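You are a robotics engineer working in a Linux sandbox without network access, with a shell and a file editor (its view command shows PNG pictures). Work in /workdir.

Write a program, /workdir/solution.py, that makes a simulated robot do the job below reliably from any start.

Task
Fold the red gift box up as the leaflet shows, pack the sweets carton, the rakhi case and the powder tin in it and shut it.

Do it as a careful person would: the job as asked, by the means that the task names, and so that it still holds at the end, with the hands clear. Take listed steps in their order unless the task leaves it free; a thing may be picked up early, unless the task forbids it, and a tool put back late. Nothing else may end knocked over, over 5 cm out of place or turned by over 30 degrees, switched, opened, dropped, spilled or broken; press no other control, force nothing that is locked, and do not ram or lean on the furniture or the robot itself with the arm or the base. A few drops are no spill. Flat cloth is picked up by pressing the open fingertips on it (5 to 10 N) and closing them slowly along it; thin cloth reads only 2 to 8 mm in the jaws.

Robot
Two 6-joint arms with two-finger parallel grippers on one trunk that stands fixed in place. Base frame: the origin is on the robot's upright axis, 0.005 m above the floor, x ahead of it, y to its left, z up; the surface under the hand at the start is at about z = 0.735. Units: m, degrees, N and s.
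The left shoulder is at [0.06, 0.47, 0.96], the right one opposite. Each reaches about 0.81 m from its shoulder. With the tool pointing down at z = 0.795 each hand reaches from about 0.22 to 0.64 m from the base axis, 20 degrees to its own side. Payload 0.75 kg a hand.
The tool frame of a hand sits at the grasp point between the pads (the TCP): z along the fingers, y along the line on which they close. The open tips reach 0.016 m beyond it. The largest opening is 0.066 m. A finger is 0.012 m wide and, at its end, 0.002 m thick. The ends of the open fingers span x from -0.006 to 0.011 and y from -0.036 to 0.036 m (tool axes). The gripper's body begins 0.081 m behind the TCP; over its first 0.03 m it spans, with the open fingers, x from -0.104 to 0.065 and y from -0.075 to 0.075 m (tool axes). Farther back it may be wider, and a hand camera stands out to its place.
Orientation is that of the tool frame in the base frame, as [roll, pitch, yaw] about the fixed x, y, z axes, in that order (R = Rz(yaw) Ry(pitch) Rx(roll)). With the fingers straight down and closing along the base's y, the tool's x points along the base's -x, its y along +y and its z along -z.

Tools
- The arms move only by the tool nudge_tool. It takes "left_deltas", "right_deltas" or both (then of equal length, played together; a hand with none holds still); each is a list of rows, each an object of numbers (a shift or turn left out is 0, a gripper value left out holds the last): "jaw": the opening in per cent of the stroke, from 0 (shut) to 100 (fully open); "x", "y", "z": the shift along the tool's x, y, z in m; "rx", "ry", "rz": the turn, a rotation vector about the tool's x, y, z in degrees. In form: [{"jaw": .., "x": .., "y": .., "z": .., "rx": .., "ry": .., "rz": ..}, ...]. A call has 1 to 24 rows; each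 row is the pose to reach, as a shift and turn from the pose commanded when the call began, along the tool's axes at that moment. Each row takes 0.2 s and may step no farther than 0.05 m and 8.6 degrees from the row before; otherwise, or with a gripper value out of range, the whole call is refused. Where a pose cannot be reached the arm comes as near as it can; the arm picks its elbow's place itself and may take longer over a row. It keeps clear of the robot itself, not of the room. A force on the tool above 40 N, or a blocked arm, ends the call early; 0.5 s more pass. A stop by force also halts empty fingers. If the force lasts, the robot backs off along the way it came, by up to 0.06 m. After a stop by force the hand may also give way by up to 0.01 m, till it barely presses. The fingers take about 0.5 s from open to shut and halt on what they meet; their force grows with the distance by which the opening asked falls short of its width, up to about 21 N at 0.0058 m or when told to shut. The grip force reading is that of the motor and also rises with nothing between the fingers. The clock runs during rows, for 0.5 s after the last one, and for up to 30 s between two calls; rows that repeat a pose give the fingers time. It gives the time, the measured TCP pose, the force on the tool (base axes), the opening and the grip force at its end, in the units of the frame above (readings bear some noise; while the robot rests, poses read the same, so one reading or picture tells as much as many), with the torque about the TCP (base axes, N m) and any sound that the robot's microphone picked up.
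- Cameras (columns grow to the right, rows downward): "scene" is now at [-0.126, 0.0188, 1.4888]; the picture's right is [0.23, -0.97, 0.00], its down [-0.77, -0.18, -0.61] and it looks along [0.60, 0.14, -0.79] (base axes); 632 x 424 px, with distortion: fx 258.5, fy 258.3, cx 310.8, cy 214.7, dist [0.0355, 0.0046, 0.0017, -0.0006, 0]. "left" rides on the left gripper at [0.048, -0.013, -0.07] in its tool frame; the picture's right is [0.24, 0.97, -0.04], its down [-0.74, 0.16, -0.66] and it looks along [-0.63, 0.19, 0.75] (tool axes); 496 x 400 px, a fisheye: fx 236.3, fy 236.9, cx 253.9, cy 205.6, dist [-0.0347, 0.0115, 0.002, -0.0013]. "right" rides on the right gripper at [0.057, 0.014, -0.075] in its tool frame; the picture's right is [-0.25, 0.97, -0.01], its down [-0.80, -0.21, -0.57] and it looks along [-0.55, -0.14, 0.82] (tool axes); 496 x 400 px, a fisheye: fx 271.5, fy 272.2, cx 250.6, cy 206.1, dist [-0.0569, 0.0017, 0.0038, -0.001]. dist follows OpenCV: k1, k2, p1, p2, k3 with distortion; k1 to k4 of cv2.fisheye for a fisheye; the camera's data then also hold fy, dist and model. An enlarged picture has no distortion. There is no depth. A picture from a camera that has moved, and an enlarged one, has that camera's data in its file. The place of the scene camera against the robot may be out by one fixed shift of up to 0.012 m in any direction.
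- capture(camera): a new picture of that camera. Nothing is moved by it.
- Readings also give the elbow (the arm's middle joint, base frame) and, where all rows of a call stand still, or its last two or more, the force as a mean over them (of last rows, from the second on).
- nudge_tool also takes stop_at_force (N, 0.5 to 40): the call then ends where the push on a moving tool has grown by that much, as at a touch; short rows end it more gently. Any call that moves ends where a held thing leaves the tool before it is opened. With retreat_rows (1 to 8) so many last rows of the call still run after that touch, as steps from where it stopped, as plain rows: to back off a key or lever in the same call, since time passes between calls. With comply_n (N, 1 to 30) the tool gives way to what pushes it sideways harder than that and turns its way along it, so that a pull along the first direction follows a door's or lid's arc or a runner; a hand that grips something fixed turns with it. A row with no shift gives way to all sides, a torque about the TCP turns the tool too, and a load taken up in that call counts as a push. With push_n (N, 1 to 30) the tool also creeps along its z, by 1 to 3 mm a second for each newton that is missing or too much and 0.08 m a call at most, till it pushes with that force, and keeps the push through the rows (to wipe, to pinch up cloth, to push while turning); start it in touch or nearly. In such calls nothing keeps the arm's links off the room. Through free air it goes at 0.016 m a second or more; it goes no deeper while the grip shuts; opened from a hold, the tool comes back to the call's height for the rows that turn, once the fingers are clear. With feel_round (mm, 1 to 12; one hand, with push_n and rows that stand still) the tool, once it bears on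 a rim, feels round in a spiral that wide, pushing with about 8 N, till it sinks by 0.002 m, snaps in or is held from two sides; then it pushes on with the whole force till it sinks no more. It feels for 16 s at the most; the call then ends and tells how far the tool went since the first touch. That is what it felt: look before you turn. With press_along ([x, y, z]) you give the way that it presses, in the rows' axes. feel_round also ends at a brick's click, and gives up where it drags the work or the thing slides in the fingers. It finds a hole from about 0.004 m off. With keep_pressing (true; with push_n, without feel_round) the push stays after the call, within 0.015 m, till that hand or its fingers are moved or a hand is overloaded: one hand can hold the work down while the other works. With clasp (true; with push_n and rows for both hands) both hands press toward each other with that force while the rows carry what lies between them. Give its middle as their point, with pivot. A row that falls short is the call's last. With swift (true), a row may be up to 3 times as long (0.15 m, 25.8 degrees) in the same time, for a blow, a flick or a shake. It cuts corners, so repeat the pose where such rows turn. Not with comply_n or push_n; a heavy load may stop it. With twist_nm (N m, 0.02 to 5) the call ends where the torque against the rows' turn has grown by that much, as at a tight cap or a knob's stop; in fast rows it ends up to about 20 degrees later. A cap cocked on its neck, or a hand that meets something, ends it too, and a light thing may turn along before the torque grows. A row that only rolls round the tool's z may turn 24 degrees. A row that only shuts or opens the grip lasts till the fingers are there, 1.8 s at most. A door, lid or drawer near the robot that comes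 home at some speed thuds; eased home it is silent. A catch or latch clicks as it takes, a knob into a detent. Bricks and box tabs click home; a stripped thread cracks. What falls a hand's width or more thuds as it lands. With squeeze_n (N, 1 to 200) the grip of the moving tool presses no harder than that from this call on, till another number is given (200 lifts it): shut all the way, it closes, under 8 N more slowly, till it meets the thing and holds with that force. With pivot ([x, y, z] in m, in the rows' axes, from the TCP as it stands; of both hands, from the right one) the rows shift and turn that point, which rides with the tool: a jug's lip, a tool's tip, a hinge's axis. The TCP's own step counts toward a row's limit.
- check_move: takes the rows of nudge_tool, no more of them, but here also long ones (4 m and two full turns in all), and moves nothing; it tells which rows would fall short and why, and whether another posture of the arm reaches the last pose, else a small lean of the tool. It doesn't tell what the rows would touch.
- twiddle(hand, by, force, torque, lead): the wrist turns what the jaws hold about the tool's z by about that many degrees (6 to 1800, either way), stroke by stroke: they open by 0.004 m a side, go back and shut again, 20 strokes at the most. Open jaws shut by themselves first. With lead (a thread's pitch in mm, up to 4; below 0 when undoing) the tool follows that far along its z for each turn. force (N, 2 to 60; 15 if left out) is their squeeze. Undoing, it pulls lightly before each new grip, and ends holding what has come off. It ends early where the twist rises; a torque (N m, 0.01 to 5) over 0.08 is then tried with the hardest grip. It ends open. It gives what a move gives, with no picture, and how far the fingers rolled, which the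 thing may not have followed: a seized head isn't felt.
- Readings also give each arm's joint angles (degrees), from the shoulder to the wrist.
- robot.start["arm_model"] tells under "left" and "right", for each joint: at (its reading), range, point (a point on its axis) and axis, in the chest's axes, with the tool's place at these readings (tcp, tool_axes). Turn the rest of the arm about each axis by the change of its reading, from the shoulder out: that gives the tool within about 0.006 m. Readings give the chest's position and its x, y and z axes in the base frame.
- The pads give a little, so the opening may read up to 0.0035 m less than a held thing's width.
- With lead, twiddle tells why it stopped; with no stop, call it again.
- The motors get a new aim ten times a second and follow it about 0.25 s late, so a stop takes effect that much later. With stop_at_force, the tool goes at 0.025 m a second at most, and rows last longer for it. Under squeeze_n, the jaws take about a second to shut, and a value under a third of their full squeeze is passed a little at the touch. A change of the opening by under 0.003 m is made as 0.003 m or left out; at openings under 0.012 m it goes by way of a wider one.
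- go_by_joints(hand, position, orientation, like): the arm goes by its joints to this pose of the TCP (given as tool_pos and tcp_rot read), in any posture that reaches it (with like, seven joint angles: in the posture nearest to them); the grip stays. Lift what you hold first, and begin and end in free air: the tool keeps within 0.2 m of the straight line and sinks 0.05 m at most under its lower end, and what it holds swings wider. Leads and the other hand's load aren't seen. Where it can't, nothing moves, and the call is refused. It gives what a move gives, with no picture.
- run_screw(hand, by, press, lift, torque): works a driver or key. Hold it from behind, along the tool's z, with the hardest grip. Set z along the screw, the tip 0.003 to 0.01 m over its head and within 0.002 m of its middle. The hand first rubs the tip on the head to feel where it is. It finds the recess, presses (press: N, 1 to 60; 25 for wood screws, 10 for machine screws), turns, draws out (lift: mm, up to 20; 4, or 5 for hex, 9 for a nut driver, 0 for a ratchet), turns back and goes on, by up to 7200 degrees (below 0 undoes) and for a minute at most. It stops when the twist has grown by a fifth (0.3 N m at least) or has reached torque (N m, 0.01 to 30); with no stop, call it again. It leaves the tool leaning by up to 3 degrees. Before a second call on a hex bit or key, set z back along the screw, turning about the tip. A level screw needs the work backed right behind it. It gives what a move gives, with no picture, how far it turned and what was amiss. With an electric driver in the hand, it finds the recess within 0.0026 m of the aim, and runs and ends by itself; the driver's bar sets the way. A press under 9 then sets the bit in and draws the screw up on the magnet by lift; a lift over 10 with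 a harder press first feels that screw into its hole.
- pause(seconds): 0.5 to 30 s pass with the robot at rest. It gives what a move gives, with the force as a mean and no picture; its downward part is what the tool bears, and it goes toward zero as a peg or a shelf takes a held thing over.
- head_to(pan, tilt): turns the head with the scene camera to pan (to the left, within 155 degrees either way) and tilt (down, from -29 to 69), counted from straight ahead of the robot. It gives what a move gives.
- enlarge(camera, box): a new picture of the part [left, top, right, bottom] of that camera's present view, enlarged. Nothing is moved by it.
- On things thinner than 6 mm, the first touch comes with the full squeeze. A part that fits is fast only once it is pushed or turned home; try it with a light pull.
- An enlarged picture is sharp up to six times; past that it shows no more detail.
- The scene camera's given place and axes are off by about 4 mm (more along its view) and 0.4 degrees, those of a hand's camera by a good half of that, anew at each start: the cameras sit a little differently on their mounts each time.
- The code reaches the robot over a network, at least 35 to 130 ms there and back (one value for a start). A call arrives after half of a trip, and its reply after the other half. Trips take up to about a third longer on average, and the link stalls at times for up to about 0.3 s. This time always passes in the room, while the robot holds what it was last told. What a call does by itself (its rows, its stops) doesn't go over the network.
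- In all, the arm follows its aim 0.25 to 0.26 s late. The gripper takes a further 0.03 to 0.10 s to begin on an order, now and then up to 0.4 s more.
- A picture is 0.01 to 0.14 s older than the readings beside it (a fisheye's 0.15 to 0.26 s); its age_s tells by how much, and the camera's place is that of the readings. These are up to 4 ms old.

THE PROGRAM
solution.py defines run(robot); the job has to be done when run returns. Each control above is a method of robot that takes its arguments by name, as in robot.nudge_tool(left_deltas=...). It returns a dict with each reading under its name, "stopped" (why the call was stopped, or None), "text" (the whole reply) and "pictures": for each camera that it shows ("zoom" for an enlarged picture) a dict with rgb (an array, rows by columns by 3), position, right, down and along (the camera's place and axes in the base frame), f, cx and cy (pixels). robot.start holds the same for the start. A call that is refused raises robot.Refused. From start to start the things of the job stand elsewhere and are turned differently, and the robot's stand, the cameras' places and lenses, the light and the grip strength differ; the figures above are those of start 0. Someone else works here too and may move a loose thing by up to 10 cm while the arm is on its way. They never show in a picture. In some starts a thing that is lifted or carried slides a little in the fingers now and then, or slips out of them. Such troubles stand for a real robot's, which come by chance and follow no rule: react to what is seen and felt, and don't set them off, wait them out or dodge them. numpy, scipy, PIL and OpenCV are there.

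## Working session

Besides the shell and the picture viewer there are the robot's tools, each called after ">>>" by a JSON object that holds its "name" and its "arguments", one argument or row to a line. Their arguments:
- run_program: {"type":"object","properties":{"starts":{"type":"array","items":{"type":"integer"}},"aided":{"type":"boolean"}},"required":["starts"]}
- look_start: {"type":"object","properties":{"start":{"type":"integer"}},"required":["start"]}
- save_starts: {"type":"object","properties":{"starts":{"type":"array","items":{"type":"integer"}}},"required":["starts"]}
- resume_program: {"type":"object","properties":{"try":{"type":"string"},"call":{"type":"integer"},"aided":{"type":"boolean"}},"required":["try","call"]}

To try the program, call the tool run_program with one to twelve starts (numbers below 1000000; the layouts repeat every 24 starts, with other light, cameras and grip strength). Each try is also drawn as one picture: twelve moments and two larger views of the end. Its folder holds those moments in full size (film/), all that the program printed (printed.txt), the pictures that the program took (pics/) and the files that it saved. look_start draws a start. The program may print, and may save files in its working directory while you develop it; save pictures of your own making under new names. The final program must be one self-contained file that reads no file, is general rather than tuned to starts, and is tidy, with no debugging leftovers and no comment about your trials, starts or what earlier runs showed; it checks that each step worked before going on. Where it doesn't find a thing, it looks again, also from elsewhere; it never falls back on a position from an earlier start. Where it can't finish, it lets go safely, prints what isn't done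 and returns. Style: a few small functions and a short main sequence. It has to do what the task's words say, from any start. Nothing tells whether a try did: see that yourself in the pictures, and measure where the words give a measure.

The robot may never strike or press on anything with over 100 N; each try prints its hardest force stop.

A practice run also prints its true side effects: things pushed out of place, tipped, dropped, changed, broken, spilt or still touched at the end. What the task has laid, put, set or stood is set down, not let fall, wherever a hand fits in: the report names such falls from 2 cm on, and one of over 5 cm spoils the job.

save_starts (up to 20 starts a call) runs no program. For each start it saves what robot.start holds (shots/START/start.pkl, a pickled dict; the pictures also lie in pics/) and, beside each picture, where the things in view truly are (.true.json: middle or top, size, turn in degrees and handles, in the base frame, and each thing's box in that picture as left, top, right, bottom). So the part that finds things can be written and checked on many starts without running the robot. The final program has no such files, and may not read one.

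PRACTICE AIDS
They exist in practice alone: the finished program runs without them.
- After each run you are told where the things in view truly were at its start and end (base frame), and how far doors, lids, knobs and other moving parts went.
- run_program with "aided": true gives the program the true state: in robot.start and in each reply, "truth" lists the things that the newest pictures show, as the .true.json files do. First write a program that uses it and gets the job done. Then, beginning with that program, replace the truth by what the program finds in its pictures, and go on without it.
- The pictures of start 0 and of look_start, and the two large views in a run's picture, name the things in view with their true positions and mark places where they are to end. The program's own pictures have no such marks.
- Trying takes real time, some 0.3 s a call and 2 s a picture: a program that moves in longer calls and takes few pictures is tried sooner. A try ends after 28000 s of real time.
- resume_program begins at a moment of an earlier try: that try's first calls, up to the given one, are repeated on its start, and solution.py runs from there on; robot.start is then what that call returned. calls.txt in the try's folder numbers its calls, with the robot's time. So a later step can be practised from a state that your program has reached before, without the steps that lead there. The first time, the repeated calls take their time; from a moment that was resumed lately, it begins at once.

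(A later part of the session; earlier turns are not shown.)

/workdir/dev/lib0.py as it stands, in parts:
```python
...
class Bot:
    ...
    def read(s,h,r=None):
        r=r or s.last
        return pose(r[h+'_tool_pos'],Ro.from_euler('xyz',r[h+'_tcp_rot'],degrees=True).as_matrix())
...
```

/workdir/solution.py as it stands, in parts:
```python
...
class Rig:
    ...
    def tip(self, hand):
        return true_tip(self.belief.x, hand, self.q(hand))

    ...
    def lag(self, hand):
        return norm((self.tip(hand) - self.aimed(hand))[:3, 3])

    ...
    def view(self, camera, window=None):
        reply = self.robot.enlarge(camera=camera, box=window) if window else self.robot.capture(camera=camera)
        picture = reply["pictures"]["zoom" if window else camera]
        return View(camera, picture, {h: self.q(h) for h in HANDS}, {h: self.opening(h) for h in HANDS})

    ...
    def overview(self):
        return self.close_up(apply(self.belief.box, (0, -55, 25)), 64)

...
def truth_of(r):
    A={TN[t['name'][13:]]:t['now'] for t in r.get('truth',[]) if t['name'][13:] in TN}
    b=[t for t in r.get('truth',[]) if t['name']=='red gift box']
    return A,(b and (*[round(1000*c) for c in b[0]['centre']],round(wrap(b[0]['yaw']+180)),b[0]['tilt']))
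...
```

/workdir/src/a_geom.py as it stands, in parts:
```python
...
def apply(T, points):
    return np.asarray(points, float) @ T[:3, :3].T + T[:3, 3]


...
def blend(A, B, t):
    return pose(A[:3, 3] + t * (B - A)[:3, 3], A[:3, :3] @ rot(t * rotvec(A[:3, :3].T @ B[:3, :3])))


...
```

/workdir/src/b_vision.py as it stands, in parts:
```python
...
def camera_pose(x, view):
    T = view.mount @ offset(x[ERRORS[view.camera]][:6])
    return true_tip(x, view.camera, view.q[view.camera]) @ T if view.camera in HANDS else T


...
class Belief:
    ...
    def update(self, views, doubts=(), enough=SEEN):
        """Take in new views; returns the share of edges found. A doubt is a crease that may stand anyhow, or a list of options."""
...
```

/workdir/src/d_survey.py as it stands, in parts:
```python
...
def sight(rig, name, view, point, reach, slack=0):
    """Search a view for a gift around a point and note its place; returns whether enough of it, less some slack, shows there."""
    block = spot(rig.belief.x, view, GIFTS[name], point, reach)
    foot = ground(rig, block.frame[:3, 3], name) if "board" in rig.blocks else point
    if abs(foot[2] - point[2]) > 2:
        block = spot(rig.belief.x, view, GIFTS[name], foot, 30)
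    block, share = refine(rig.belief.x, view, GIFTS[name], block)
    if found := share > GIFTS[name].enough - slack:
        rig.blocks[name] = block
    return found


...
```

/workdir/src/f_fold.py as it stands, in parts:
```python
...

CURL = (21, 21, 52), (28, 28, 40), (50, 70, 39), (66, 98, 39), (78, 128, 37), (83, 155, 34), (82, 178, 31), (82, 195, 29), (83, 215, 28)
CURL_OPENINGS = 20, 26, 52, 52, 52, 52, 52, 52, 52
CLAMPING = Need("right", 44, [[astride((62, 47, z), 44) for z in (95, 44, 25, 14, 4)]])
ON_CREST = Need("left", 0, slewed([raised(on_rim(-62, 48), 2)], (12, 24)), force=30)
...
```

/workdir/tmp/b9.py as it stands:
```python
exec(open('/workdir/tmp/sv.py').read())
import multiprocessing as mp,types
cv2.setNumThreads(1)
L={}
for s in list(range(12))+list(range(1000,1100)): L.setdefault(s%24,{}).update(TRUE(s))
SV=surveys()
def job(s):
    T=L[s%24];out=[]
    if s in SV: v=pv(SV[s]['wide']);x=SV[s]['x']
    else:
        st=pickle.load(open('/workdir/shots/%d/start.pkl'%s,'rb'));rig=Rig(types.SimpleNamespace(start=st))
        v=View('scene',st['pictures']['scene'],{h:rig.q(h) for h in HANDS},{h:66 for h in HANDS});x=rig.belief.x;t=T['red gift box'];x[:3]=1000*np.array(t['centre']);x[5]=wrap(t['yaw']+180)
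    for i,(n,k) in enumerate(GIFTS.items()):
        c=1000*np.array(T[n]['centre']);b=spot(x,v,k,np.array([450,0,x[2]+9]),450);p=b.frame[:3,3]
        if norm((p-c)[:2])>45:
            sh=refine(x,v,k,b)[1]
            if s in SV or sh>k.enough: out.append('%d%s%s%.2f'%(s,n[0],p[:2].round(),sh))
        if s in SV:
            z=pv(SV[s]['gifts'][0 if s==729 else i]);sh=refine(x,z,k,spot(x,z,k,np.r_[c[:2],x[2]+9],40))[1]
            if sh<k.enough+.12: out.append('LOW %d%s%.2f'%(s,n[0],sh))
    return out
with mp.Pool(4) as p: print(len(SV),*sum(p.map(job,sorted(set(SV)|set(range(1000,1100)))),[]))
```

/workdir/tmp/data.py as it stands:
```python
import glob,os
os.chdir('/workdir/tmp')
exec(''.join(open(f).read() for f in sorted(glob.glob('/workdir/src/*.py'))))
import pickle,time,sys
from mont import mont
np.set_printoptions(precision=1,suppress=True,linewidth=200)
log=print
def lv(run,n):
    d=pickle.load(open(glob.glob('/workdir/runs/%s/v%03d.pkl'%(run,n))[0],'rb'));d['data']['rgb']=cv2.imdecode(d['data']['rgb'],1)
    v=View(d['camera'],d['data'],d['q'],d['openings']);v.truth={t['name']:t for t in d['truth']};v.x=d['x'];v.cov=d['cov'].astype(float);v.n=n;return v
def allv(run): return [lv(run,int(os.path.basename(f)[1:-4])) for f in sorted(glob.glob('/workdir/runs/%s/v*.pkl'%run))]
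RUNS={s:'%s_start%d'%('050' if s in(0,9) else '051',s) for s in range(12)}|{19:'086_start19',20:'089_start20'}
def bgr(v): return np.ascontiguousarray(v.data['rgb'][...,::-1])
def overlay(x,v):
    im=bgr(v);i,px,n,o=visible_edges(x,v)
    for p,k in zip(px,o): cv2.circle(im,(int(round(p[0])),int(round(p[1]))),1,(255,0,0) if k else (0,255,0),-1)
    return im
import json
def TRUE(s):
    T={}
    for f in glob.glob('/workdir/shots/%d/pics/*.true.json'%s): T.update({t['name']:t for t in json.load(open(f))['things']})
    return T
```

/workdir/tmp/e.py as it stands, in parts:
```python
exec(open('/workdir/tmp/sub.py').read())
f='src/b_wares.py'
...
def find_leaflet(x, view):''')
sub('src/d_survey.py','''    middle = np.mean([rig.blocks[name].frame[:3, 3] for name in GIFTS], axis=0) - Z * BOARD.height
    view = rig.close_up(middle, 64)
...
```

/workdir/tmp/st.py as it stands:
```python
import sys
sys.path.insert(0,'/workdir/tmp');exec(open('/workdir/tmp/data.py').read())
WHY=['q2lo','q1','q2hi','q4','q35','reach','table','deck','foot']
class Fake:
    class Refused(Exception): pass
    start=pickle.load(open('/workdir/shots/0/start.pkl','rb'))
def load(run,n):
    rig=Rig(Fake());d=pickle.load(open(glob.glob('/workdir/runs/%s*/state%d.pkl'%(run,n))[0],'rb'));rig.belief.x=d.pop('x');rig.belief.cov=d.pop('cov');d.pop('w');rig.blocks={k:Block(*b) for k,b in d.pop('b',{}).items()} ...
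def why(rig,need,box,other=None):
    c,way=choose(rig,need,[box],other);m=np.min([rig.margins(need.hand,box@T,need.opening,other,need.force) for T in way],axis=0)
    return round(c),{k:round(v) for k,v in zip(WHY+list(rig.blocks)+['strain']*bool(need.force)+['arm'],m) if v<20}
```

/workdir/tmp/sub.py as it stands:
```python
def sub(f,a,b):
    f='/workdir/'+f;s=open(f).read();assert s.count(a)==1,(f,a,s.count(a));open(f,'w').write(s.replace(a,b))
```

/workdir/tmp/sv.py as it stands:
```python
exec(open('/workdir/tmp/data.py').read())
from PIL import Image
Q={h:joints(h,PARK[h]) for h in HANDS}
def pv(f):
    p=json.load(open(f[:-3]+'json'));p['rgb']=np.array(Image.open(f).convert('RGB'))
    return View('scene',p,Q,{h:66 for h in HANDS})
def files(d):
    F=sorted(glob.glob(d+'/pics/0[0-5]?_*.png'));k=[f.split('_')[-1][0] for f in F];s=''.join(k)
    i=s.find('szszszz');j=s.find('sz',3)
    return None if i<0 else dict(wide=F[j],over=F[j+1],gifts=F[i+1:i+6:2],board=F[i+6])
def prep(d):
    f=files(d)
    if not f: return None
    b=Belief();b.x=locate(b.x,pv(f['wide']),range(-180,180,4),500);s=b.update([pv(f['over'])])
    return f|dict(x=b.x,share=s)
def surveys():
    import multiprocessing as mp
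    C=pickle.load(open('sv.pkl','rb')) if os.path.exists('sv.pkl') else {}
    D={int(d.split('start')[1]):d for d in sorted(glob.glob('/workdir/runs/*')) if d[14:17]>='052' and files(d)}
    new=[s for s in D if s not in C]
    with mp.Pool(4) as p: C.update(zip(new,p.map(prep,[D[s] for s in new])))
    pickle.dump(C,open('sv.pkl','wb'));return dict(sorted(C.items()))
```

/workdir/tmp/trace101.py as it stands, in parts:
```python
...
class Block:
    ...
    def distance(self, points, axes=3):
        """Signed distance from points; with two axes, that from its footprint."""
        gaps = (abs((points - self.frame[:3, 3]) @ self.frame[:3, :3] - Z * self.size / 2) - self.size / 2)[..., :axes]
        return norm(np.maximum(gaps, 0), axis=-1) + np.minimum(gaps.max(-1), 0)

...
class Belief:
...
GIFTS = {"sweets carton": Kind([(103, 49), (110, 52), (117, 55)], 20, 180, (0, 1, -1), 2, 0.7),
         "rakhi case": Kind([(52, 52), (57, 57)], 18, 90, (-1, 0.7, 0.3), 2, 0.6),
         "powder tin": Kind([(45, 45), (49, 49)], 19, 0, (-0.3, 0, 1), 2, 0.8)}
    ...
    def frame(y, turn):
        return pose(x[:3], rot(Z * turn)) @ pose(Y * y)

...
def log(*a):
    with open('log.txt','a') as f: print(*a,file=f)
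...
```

```bash
cd /workdir && nproc; ps aux --sort=-%cpu | head -8 | cut -c1-150; tail -n 3 /tmp/bash_jobs.1000/af269e40e6c3/stdout | cut -c1-1500; free -g
```

```text
2
USER       PID %CPU %MEM    VSZ   RSS TTY      STAT START   TIME COMMAND
root     15722  0.3  0.0      0     0 ?        I    00:40   2:02 [kdamond.0]
root         1  0.3  0.3  67356 15092 ?        S<Ll Jan04   5:08 /process_api --firecracker-init --addr 0.0.0.0:2024 --max-ws-buffer-size 32768 --bloc
def nearer_hand(point):
54 33r[520.  -4.]0.08 489r[488.  60.]0.12 729r[ 816. -190.]0.54 1013p[ 872. -282.]0.98 1026p[664.  74.]0.82 1050p[604. -66.]0.88 1081p[ 564. -306.]0.82 1098p[ 740. -116.]1.00

               total        used        free      shared  buff/cache   available
Mem:               3           0           2           0           1           3
Swap:              0           0           0
```

```bash
cd /workdir && tail -n 1 /tmp/bash_jobs.1000/af269e40e6c3/stdout | cut -c1-1500; python3 - <<'E'
exec(open('/workdir/tmp/sv.py').read())
L={}
for s in list(range(12))+list(range(1000,1100)): L.setdefault(s%24,{}).update(TRUE(s))
for s in 1013,1026,1050,1081,1098: print(s,{k[:6]:v['centre'][:2] for k,v in L[s%24].items() if k in GIFTS or 'leaflet' in k})
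print(max(norm(np.subtract(T[a]['centre'],T[b]['centre'])) for T in L.values() for a in GIFTS for b in GIFTS))
E
```

```text
54 33r[520.  -4.]0.08 489r[488.  60.]0.12 1013p[ 872. -282.]0.98 1026p[664.  74.]0.82 1050p[604. -66.]0.88 1081p[ 564. -306.]0.82 1098p[ 740. -116.]1.00
1013 {'sweets': [0.316, 0.284], 'rakhi ': [0.424, 0.261], 'powder': [0.492, 0.231]}
1026 {'sweets': [0.359, 0.345], 'rakhi ': [0.398, 0.252], 'powder': [0.451, 0.205]}
1050 {'sweets': [0.359, 0.345], 'rakhi ': [0.398, 0.252], 'powder': [0.451, 0.205]}
1081 {'sweets': [0.368, 0.365], 'rakhi ': [0.362, 0.275], 'powder': [0.373, 0.184]}
1098 {'sweets': [0.359, 0.345], 'rakhi ': [0.398, 0.252], 'powder': [0.451, 0.205]}
0.19502563934006223
```

```bash
cd /workdir && python3 - <<'E'
exec(open('/workdir/tmp/sub.py').read())
sub('src/d_survey.py','''    if found := share > GIFTS[name].enough - slack:
''','''    line_of_sight = np.linspace(camera_pose(rig.belief.x, view), block.frame, 60)[:, :3, 3]
    if found := share > GIFTS[name].enough - slack and rig.blocks["leaflet"].distance(line_of_sight).min() > -10:
''')
E
python3 - <<'E'
exec(open('/workdir/tmp/st.py').read())
import re
R={}
for f in sorted(glob.glob('/workdir/runs/*/log.txt')):
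    r=f.split('/')[-2];m=re.search(r'saved (\d+) next step 1 ',open(f).read())
    if m and r>'068':
        rig=load(r,int(m[1]));R[int(r[9:])%24]=round(min(rig.blocks['leaflet'].distance(np.linspace([-126,19,1489],rig.blocks[n].frame[:3,3],60)).min() for n in GIFTS))
print(R)
E
grep "look" runs/123_start29/log.txt | tail -7 | cut -c1-140
```

```text
{0: 107, 2: 184, 6: 98, 9: 227, 5: 214, 7: 158, 1: 322, 10: 322, 3: 184, 4: 176, 8: 276, 11: 177, 19: 232, 20: 274, 21: 152}
   look 280 0.73 [ 422.2 -220.8   25.3] (422, -222, 742, 25, 0) 
   look 287 0.79 [ 459.  -189.2   27.5] (458, -191, 742, 27, 0) 
   look 290 0.84 [ 459.2 -189.1   27.5] (458, -191, 742, 27, 0) 
   look 299 0.83 [ 459.2 -188.9   27.6] (459, -190, 742, 27, 0) 
   look 304 0.72 [ 459.1 -188.3   27.3] (458, -190, 742, 27, 0) front 88/89.5 rim 11/10.7 inner 98/98.4 far front ear 85/89.5 near front ear
   look 316 0.76 [ 455.8 -187.7   28. ] (455, -189, 742, 28, 0) rim 90/54.6 inner 90/124.9 far side 90/88.1 far front ear 90/90.0 near side 
   look 331 0.84 [ 452.2 -187.5   25.5] (452, -189, 742, 25, 0) 
```

```bash
cd /workdir; cat > tmp/x124.py <<'E'

_follow=follow
def follow(rig,hand,*path,**k):
    c=traceback.extract_stack()[-2].name
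    if c=='roll_inner_wall':
        J=k.pop('jaw')
        for i,(T,j) in enumerate(zip(path,J)):
            for P in [blend(path[i-1],T,.5)]*(i in HALVES)+[T]:
                _follow(rig,hand,P,jaw=[j],**k)
                if i>=FIRST:
                    rig.overview();A=truth_of(rig.robot.last)[0];rig.view('left');A|=truth_of(rig.robot.last)[0]
                    log(' .',i,apply(inv(rig.belief.box)@rig.tip(hand),[(0,j/2,0),(0,-j/2,0)])[:,1:].ravel(),'lag%.0f'%rig.lag(hand),*[A.get(n) for n in('front','rim','inner','far front ear','near front ear','near side')])
    else: _follow(rig,hand,*path,**k)
HALVES,FIRST=(5,6),3
E
./rs 123_start29 299 4 4 1; cat tmp/x124.py >> solution.py; echo "def pinch_inner_wall(rig): raise Failed('end')" >> solution.py; grep -n "front ear\"\|\"rim\"\|\"inner\"\|\"front\"" src/a_geom.py | cut -c1-220
```

```text
167:              "front": ("floor", strip(74.5, 126.5, 91, 91)),
168:              "rim": ("front", strip(126.5, 131.4, 88.6, 88.6)),
169:              "inner": ("rim", strip(131.4, 182.3, 88.6, 85.9)),
176:                ("front ear", side + " side", [(92.5, 72.3), (141.5, 72.3), (141.5, 112), (131.4, 132.2), (92.5, 132.2)]),
```

>>> {"name": "resume_program", "arguments": {
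  "try": "123_start29",
  "call": 299,
  "aided": true
}}

```text
start 29: the program ran to its end; ended at 578 s after 31 calls; force stops 0; side effects: gift is still touched; gift inner is still touched; gift back is still touched; picture: runs/124_start29/film.png
truly, at the start (base frame, m): red gift box middle [0.456, -0.101, 0.742], turned -160.0 degrees; sweets carton middle [0.316, 0.284, 0.759], turned 86.0 degrees; red gift box inside top [0.457, -0.102, 0.743], turned -160.0 degrees; rakhi case middle [0.424, 0.261, 0.758], turned 84.0 degrees; powder tin middle [0.492, 0.231, 0.759], turned 166.0 degrees; red gift box right front ear middle [0.312, -0.046, 0.742], turned to -0.0 degrees (shut 90.0, open 0.0); small project board middle [0.418, 0.271, 0.745], turned 81.0 degrees; red gift box right side middle [0.346, -0.141, 0.742], turned to -0.0 degrees (shut 90.0, open 0.0); red gift box wall top middle [0.412, 0.02, 0.742], turned to -0.0 degrees (shut 90.0, open 0.0); red gift box front wall middle [0.421, -0.006, 0.742], turned to -0.0 degrees (shut 90.0, open 0.0); red gift box inner wall middle [0.402, 0.046, 0.742], turned to -0.0 degrees (shut 90.0, open 0.0); red gift box right back ear middle [0.381, -0.235, 0.742], turned to 0.0 degrees (shut 90.0, open 0.0); red gift box back wall middle [0.491, -0.195, 0.742], turned to -0.0 degrees (shut 90.0, open 0.0); red gift box left front ear middle [0.531, 0.035, 0.742], turned to -0.0 degrees (shut 90.0, open 0.0); red gift box left side middle [0.566, -0.061, 0.742], turned to -0.0 degrees (shut 90.0, open 0.0); red gift box right lid wing middle [0.425, -0.327, 0.742], turned to 0.0 degrees (shut 90.0, open 0.0)
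truly, at the end (base frame, m): red gift box middle [0.459, -0.19, 0.742], turned -153.0 degrees; sweets carton middle [0.316, 0.284, 0.759], turned 86.0 degrees; rakhi case middle [0.424, 0.261, 0.758], turned 84.0 degrees; powder tin middle [0.492, 0.231, 0.759], turned 166.0 degrees; red gift box right front ear middle [0.367, -0.156, 0.771], turned to 89.3 degrees (shut 90.0, open 0.0); red gift box back wall middle [0.505, -0.28, 0.742], turned to -0.0 degrees (shut 90.0, open 0.0); red gift box right back ear middle [0.42, -0.323, 0.768], turned to -1.2 degrees (shut 90.0, open 0.0); red gift box wall top middle [0.424, -0.123, 0.797], turned to 10.4 degrees (shut 90.0, open 0.0); red gift box front wall middle [0.424, -0.124, 0.768], turned to 88.5 degrees (shut 90.0, open 0.0); red gift box inner wall middle [0.436, -0.146, 0.795], turned to 90.5 degrees (shut 90.0, open 0.0); red gift box right side middle [0.375, -0.234, 0.768], turned to 82.7 degrees (shut 90.0, open 0.0); red gift box left back ear middle [0.589, -0.236, 0.768], turned to -0.9 degrees (shut 90.0, open 0.0); red gift box lid middle [0.549, -0.366, 0.742], turned to 0.0 degrees (shut 90.0, open 0.0); red gift box left side middle [0.542, -0.147, 0.768], turned to 82.7 degrees (shut 90.0, open 0.0); red gift box right lid wing middle [0.455, -0.419, 0.742], turned to 0.4 degrees (shut 90.0, open 0.0); red gift box left lid wing middle [0.647, -0.32, 0.743], turned to 1.3 degrees (shut 90.0, open 0.0)
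truly, parts that move: red gift box right front ear turns from 90 (shut) to 0 (open) degrees: -0 at the start, -2 to 141.9 on the way, 89.3 at the end; red gift box right side turns from 90 (shut) to 0 (open) degrees: -0 at the start, -0 to 138.3 on the way, 82.7 at the end; red gift box wall top turns from 90 (shut) to 0 (open) degrees: -0 at the start, -4.4 to 14.8 on the way, 10.4 at the end; red gift box front wall turns from 90 (shut) to 0 (open) degrees: -0 at the start, -1.7 to 92.3 on the way, 88.5 at the end; red gift box inner wall turns from 90 (shut) to 0 (open) degrees: -0 at the start, -0 to 90.5 on the way, 90.5 at the end; red gift box right back ear turns from 90 (shut) to 0 (open) degrees: 0 at the start, -2 to 0 on the way, -1.2 at the end; red gift box back wall turns from 90 (shut) to 0 (open) degrees: -0 at the start, -0.4 to 3 on the way, -0 at the end; red gift box left front ear turns from 90 (shut) to 0 (open) degrees: -0 at the start, -7.1 to 142.4 on the way, 89.3 at the end
```

```bash
cd /workdir && grep "^ \. " runs/124_start29/log.txt
```

```text
 . 3 [ 97.4  87.8 134.1  54.6] lag5 68.8 3.7 22.9 None 85.5 81.5
 . 4 [ 66.5  83.7 103.2  50.4] lag4 89.8 4.3 24.1 89.6 89.6 81.1
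 . 5 [59.4 79.7 96.  46.4] lag2 90.6 8.2 34.1 91.1 91.2 81.1
 . 5 [52.3 74.1 88.9 40.7] lag3 92.3 12.2 43.6 103.7 103.2 81.0
 . 6 [52.1 68.1 88.7 34.7] lag3 91.0 13.9 57.5 93.7 93.6 80.9
 . 6 [51.4 64.6 87.8 30.9] lag6 90.9 12.7 66.9 93.6 93.4 81.2
 . 7 [52.6 58.4 88.9 24.6] lag8 89.3 11.6 83.5 90.7 90.6 82.1
 . 8 [54.3 56.6 90.5 22.4] lag15 88.6 10.4 90.3 89.3 89.3 82.6
```

```bash
cd /workdir && python3 - <<'E'
exec(open('/workdir/tmp/sub.py').read())
sub('src/f_fold.py','''CURL = (21, 21, 52), (28, 28, 40), (50, 70, 39), (66, 98, 39), (78, 128, 37), (83, 155, 34), (82, 178, 31), (82, 195, 29), (83, 215, 28)
CURL_OPENINGS = 20, 26, 52, 52, 52, 52, 52, 52, 52
''','''# A front wall that is pushed against its stop levers the ears in, so it is drawn back before the inner wall comes down on them.
CURL = ((21, 21, 52), (28, 28, 40), (50, 70, 39), (66, 98, 39), (78, 127, 38),
        (90, 146, 30), (90, 166, 29), (81, 172, 29), (82, 195, 28), (83, 215, 28))
CURL_OPENINGS = [20, 26] + [56] * 8
''')
E
./rs 123_start29 299 4 4 1; cat tmp/x124.py >> solution.py; echo "HALVES,FIRST=(7,),4" >> solution.py
```

```text
(no output)
```

>>> {"name": "resume_program", "arguments": {
  "try": "123_start29",
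  "call": 299,
  "aided": true
}}

```text
start 29: the program ran to its end; ended at 628 s after 66 calls; force stops 0; side effects: none; picture: runs/125_start29/film.png
truly, at the start (base frame, m): red gift box middle [0.456, -0.101, 0.742], turned -160.0 degrees; sweets carton middle [0.316, 0.284, 0.759], turned 86.0 degrees; red gift box inside top [0.457, -0.102, 0.743], turned -160.0 degrees; rakhi case middle [0.424, 0.261, 0.758], turned 84.0 degrees; powder tin middle [0.492, 0.231, 0.759], turned 166.0 degrees; red gift box right front ear middle [0.312, -0.046, 0.742], turned to -0.0 degrees (shut 90.0, open 0.0); small project board middle [0.418, 0.271, 0.745], turned 81.0 degrees; red gift box right side middle [0.346, -0.141, 0.742], turned to -0.0 degrees (shut 90.0, open 0.0); red gift box wall top middle [0.412, 0.02, 0.742], turned to -0.0 degrees (shut 90.0, open 0.0); red gift box front wall middle [0.421, -0.006, 0.742], turned to -0.0 degrees (shut 90.0, open 0.0); red gift box inner wall middle [0.402, 0.046, 0.742], turned to -0.0 degrees (shut 90.0, open 0.0); red gift box right back ear middle [0.381, -0.235, 0.742], turned to 0.0 degrees (shut 90.0, open 0.0); red gift box back wall middle [0.491, -0.195, 0.742], turned to -0.0 degrees (shut 90.0, open 0.0); red gift box left front ear middle [0.531, 0.035, 0.742], turned to -0.0 degrees (shut 90.0, open 0.0); red gift box left side middle [0.566, -0.061, 0.742], turned to -0.0 degrees (shut 90.0, open 0.0); red gift box right lid wing middle [0.425, -0.327, 0.742], turned to 0.0 degrees (shut 90.0, open 0.0)
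truly, at the end (base frame, m): red gift box middle [0.45, -0.191, 0.742], turned -157.0 degrees; sweets carton middle [0.316, 0.284, 0.759], turned 86.0 degrees; red gift box inside top [0.451, -0.192, 0.743], turned -157.0 degrees; rakhi case middle [0.424, 0.261, 0.758], turned 84.0 degrees; powder tin middle [0.492, 0.231, 0.759], turned 166.0 degrees; red gift box right lid wing middle [0.43, -0.418, 0.742], turned to 0.4 degrees (shut 90.0, open 0.0); red gift box right back ear middle [0.405, -0.319, 0.768], turned to -1.2 degrees (shut 90.0, open 0.0); small project board middle [0.418, 0.271, 0.745], turned 81.0 degrees
truly, parts that move: red gift box right front ear turns from 90 (shut) to 0 (open) degrees: -0 at the start, -0 to 112.9 on the way, 89.6 at the end; red gift box right side turns from 90 (shut) to 0 (open) degrees: -0 at the start, -0 to 89.2 on the way, 89.2 at the end; red gift box wall top turns from 90 (shut) to 0 (open) degrees: -0 at the start, -0 to 90.2 on the way, 88.6 at the end; red gift box front wall turns from 90 (shut) to 0 (open) degrees: -0 at the start, -0 to 93.8 on the way, 89.5 at the end; red gift box inner wall turns from 90 (shut) to 0 (open) degrees: -0 at the start, -0 to 125.4 on the way, 90.5 at the end; red gift box right back ear turns from 90 (shut) to 0 (open) degrees: 0 at the start, -1.3 to 0 on the way, -1.2 at the end; red gift box back wall turns from 90 (shut) to 0 (open) degrees: -0 at the start, -2.4 to -0 on the way, 0 at the end; red gift box left front ear turns from 90 (shut) to 0 (open) degrees: -0 at the start, -0 to 113.8 on the way, 89.6 at the end
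```

```bash
cd /workdir && grep "^ \. \|MISH\|grip\|click" runs/125_start29/log.txt | cut -c1-110
```

```text
 . 4 [ 66.9  84.8 106.5  49.1] lag3 89.2 4.2 24.1 89.5 89.5 81.0
 . 5 [51.4 74.7 90.9 38.9] lag3 92.8 12.2 42.9 107.1 106.5 81.0
 . 6 [47.4 69.6 86.7 33.6] lag5 93.8 14.7 51.4 113.8 112.9 80.9
 . 7 [49.5 70.2 88.7 34. ] lag7 91.8 14.1 52.4 99.4 99.1 80.5
 . 7 [53.5 69.8 92.5 33.4] lag8 91.0 13.4 52.8 94.0 93.9 80.5
 . 8 [53.9 60.3 92.9 23.6] lag10 90.3 11.5 82.5 92.2 92.6 82.1
 . 9 [53.5 56.6 92.  19.4] lag15 90.9 11.5 88.0 92.6 93.0 82.7
 grip pinch_inner_wall r 0 [62.7 77.3 26.3] [62.6 64.2 26.3] w13.1 F18.3 [-4 -2  5]
 grip pinch_inner_wall r 0 [61.1 72.1 12.1] [61.  66.7 12.1] w5.4 F15.7 [-14 -12   2]
 grip pinch_inner_wall r 0 [61.  72.1 12.1] [61.  66.7 12.1] w5.4 F15.4 [-14 -12   3]
 grip latch r 7 [63.5 76.4 11.9] [63.5 68.9 11.9] w7.5 F0.7 [1 1 1]
  !! 353 heard: click, click
 grip lock_front r 26 [62.7 88.1 11.8] [62.7 61.7 11.8] w26.4 F0.0 [ 1  1 -1]
```

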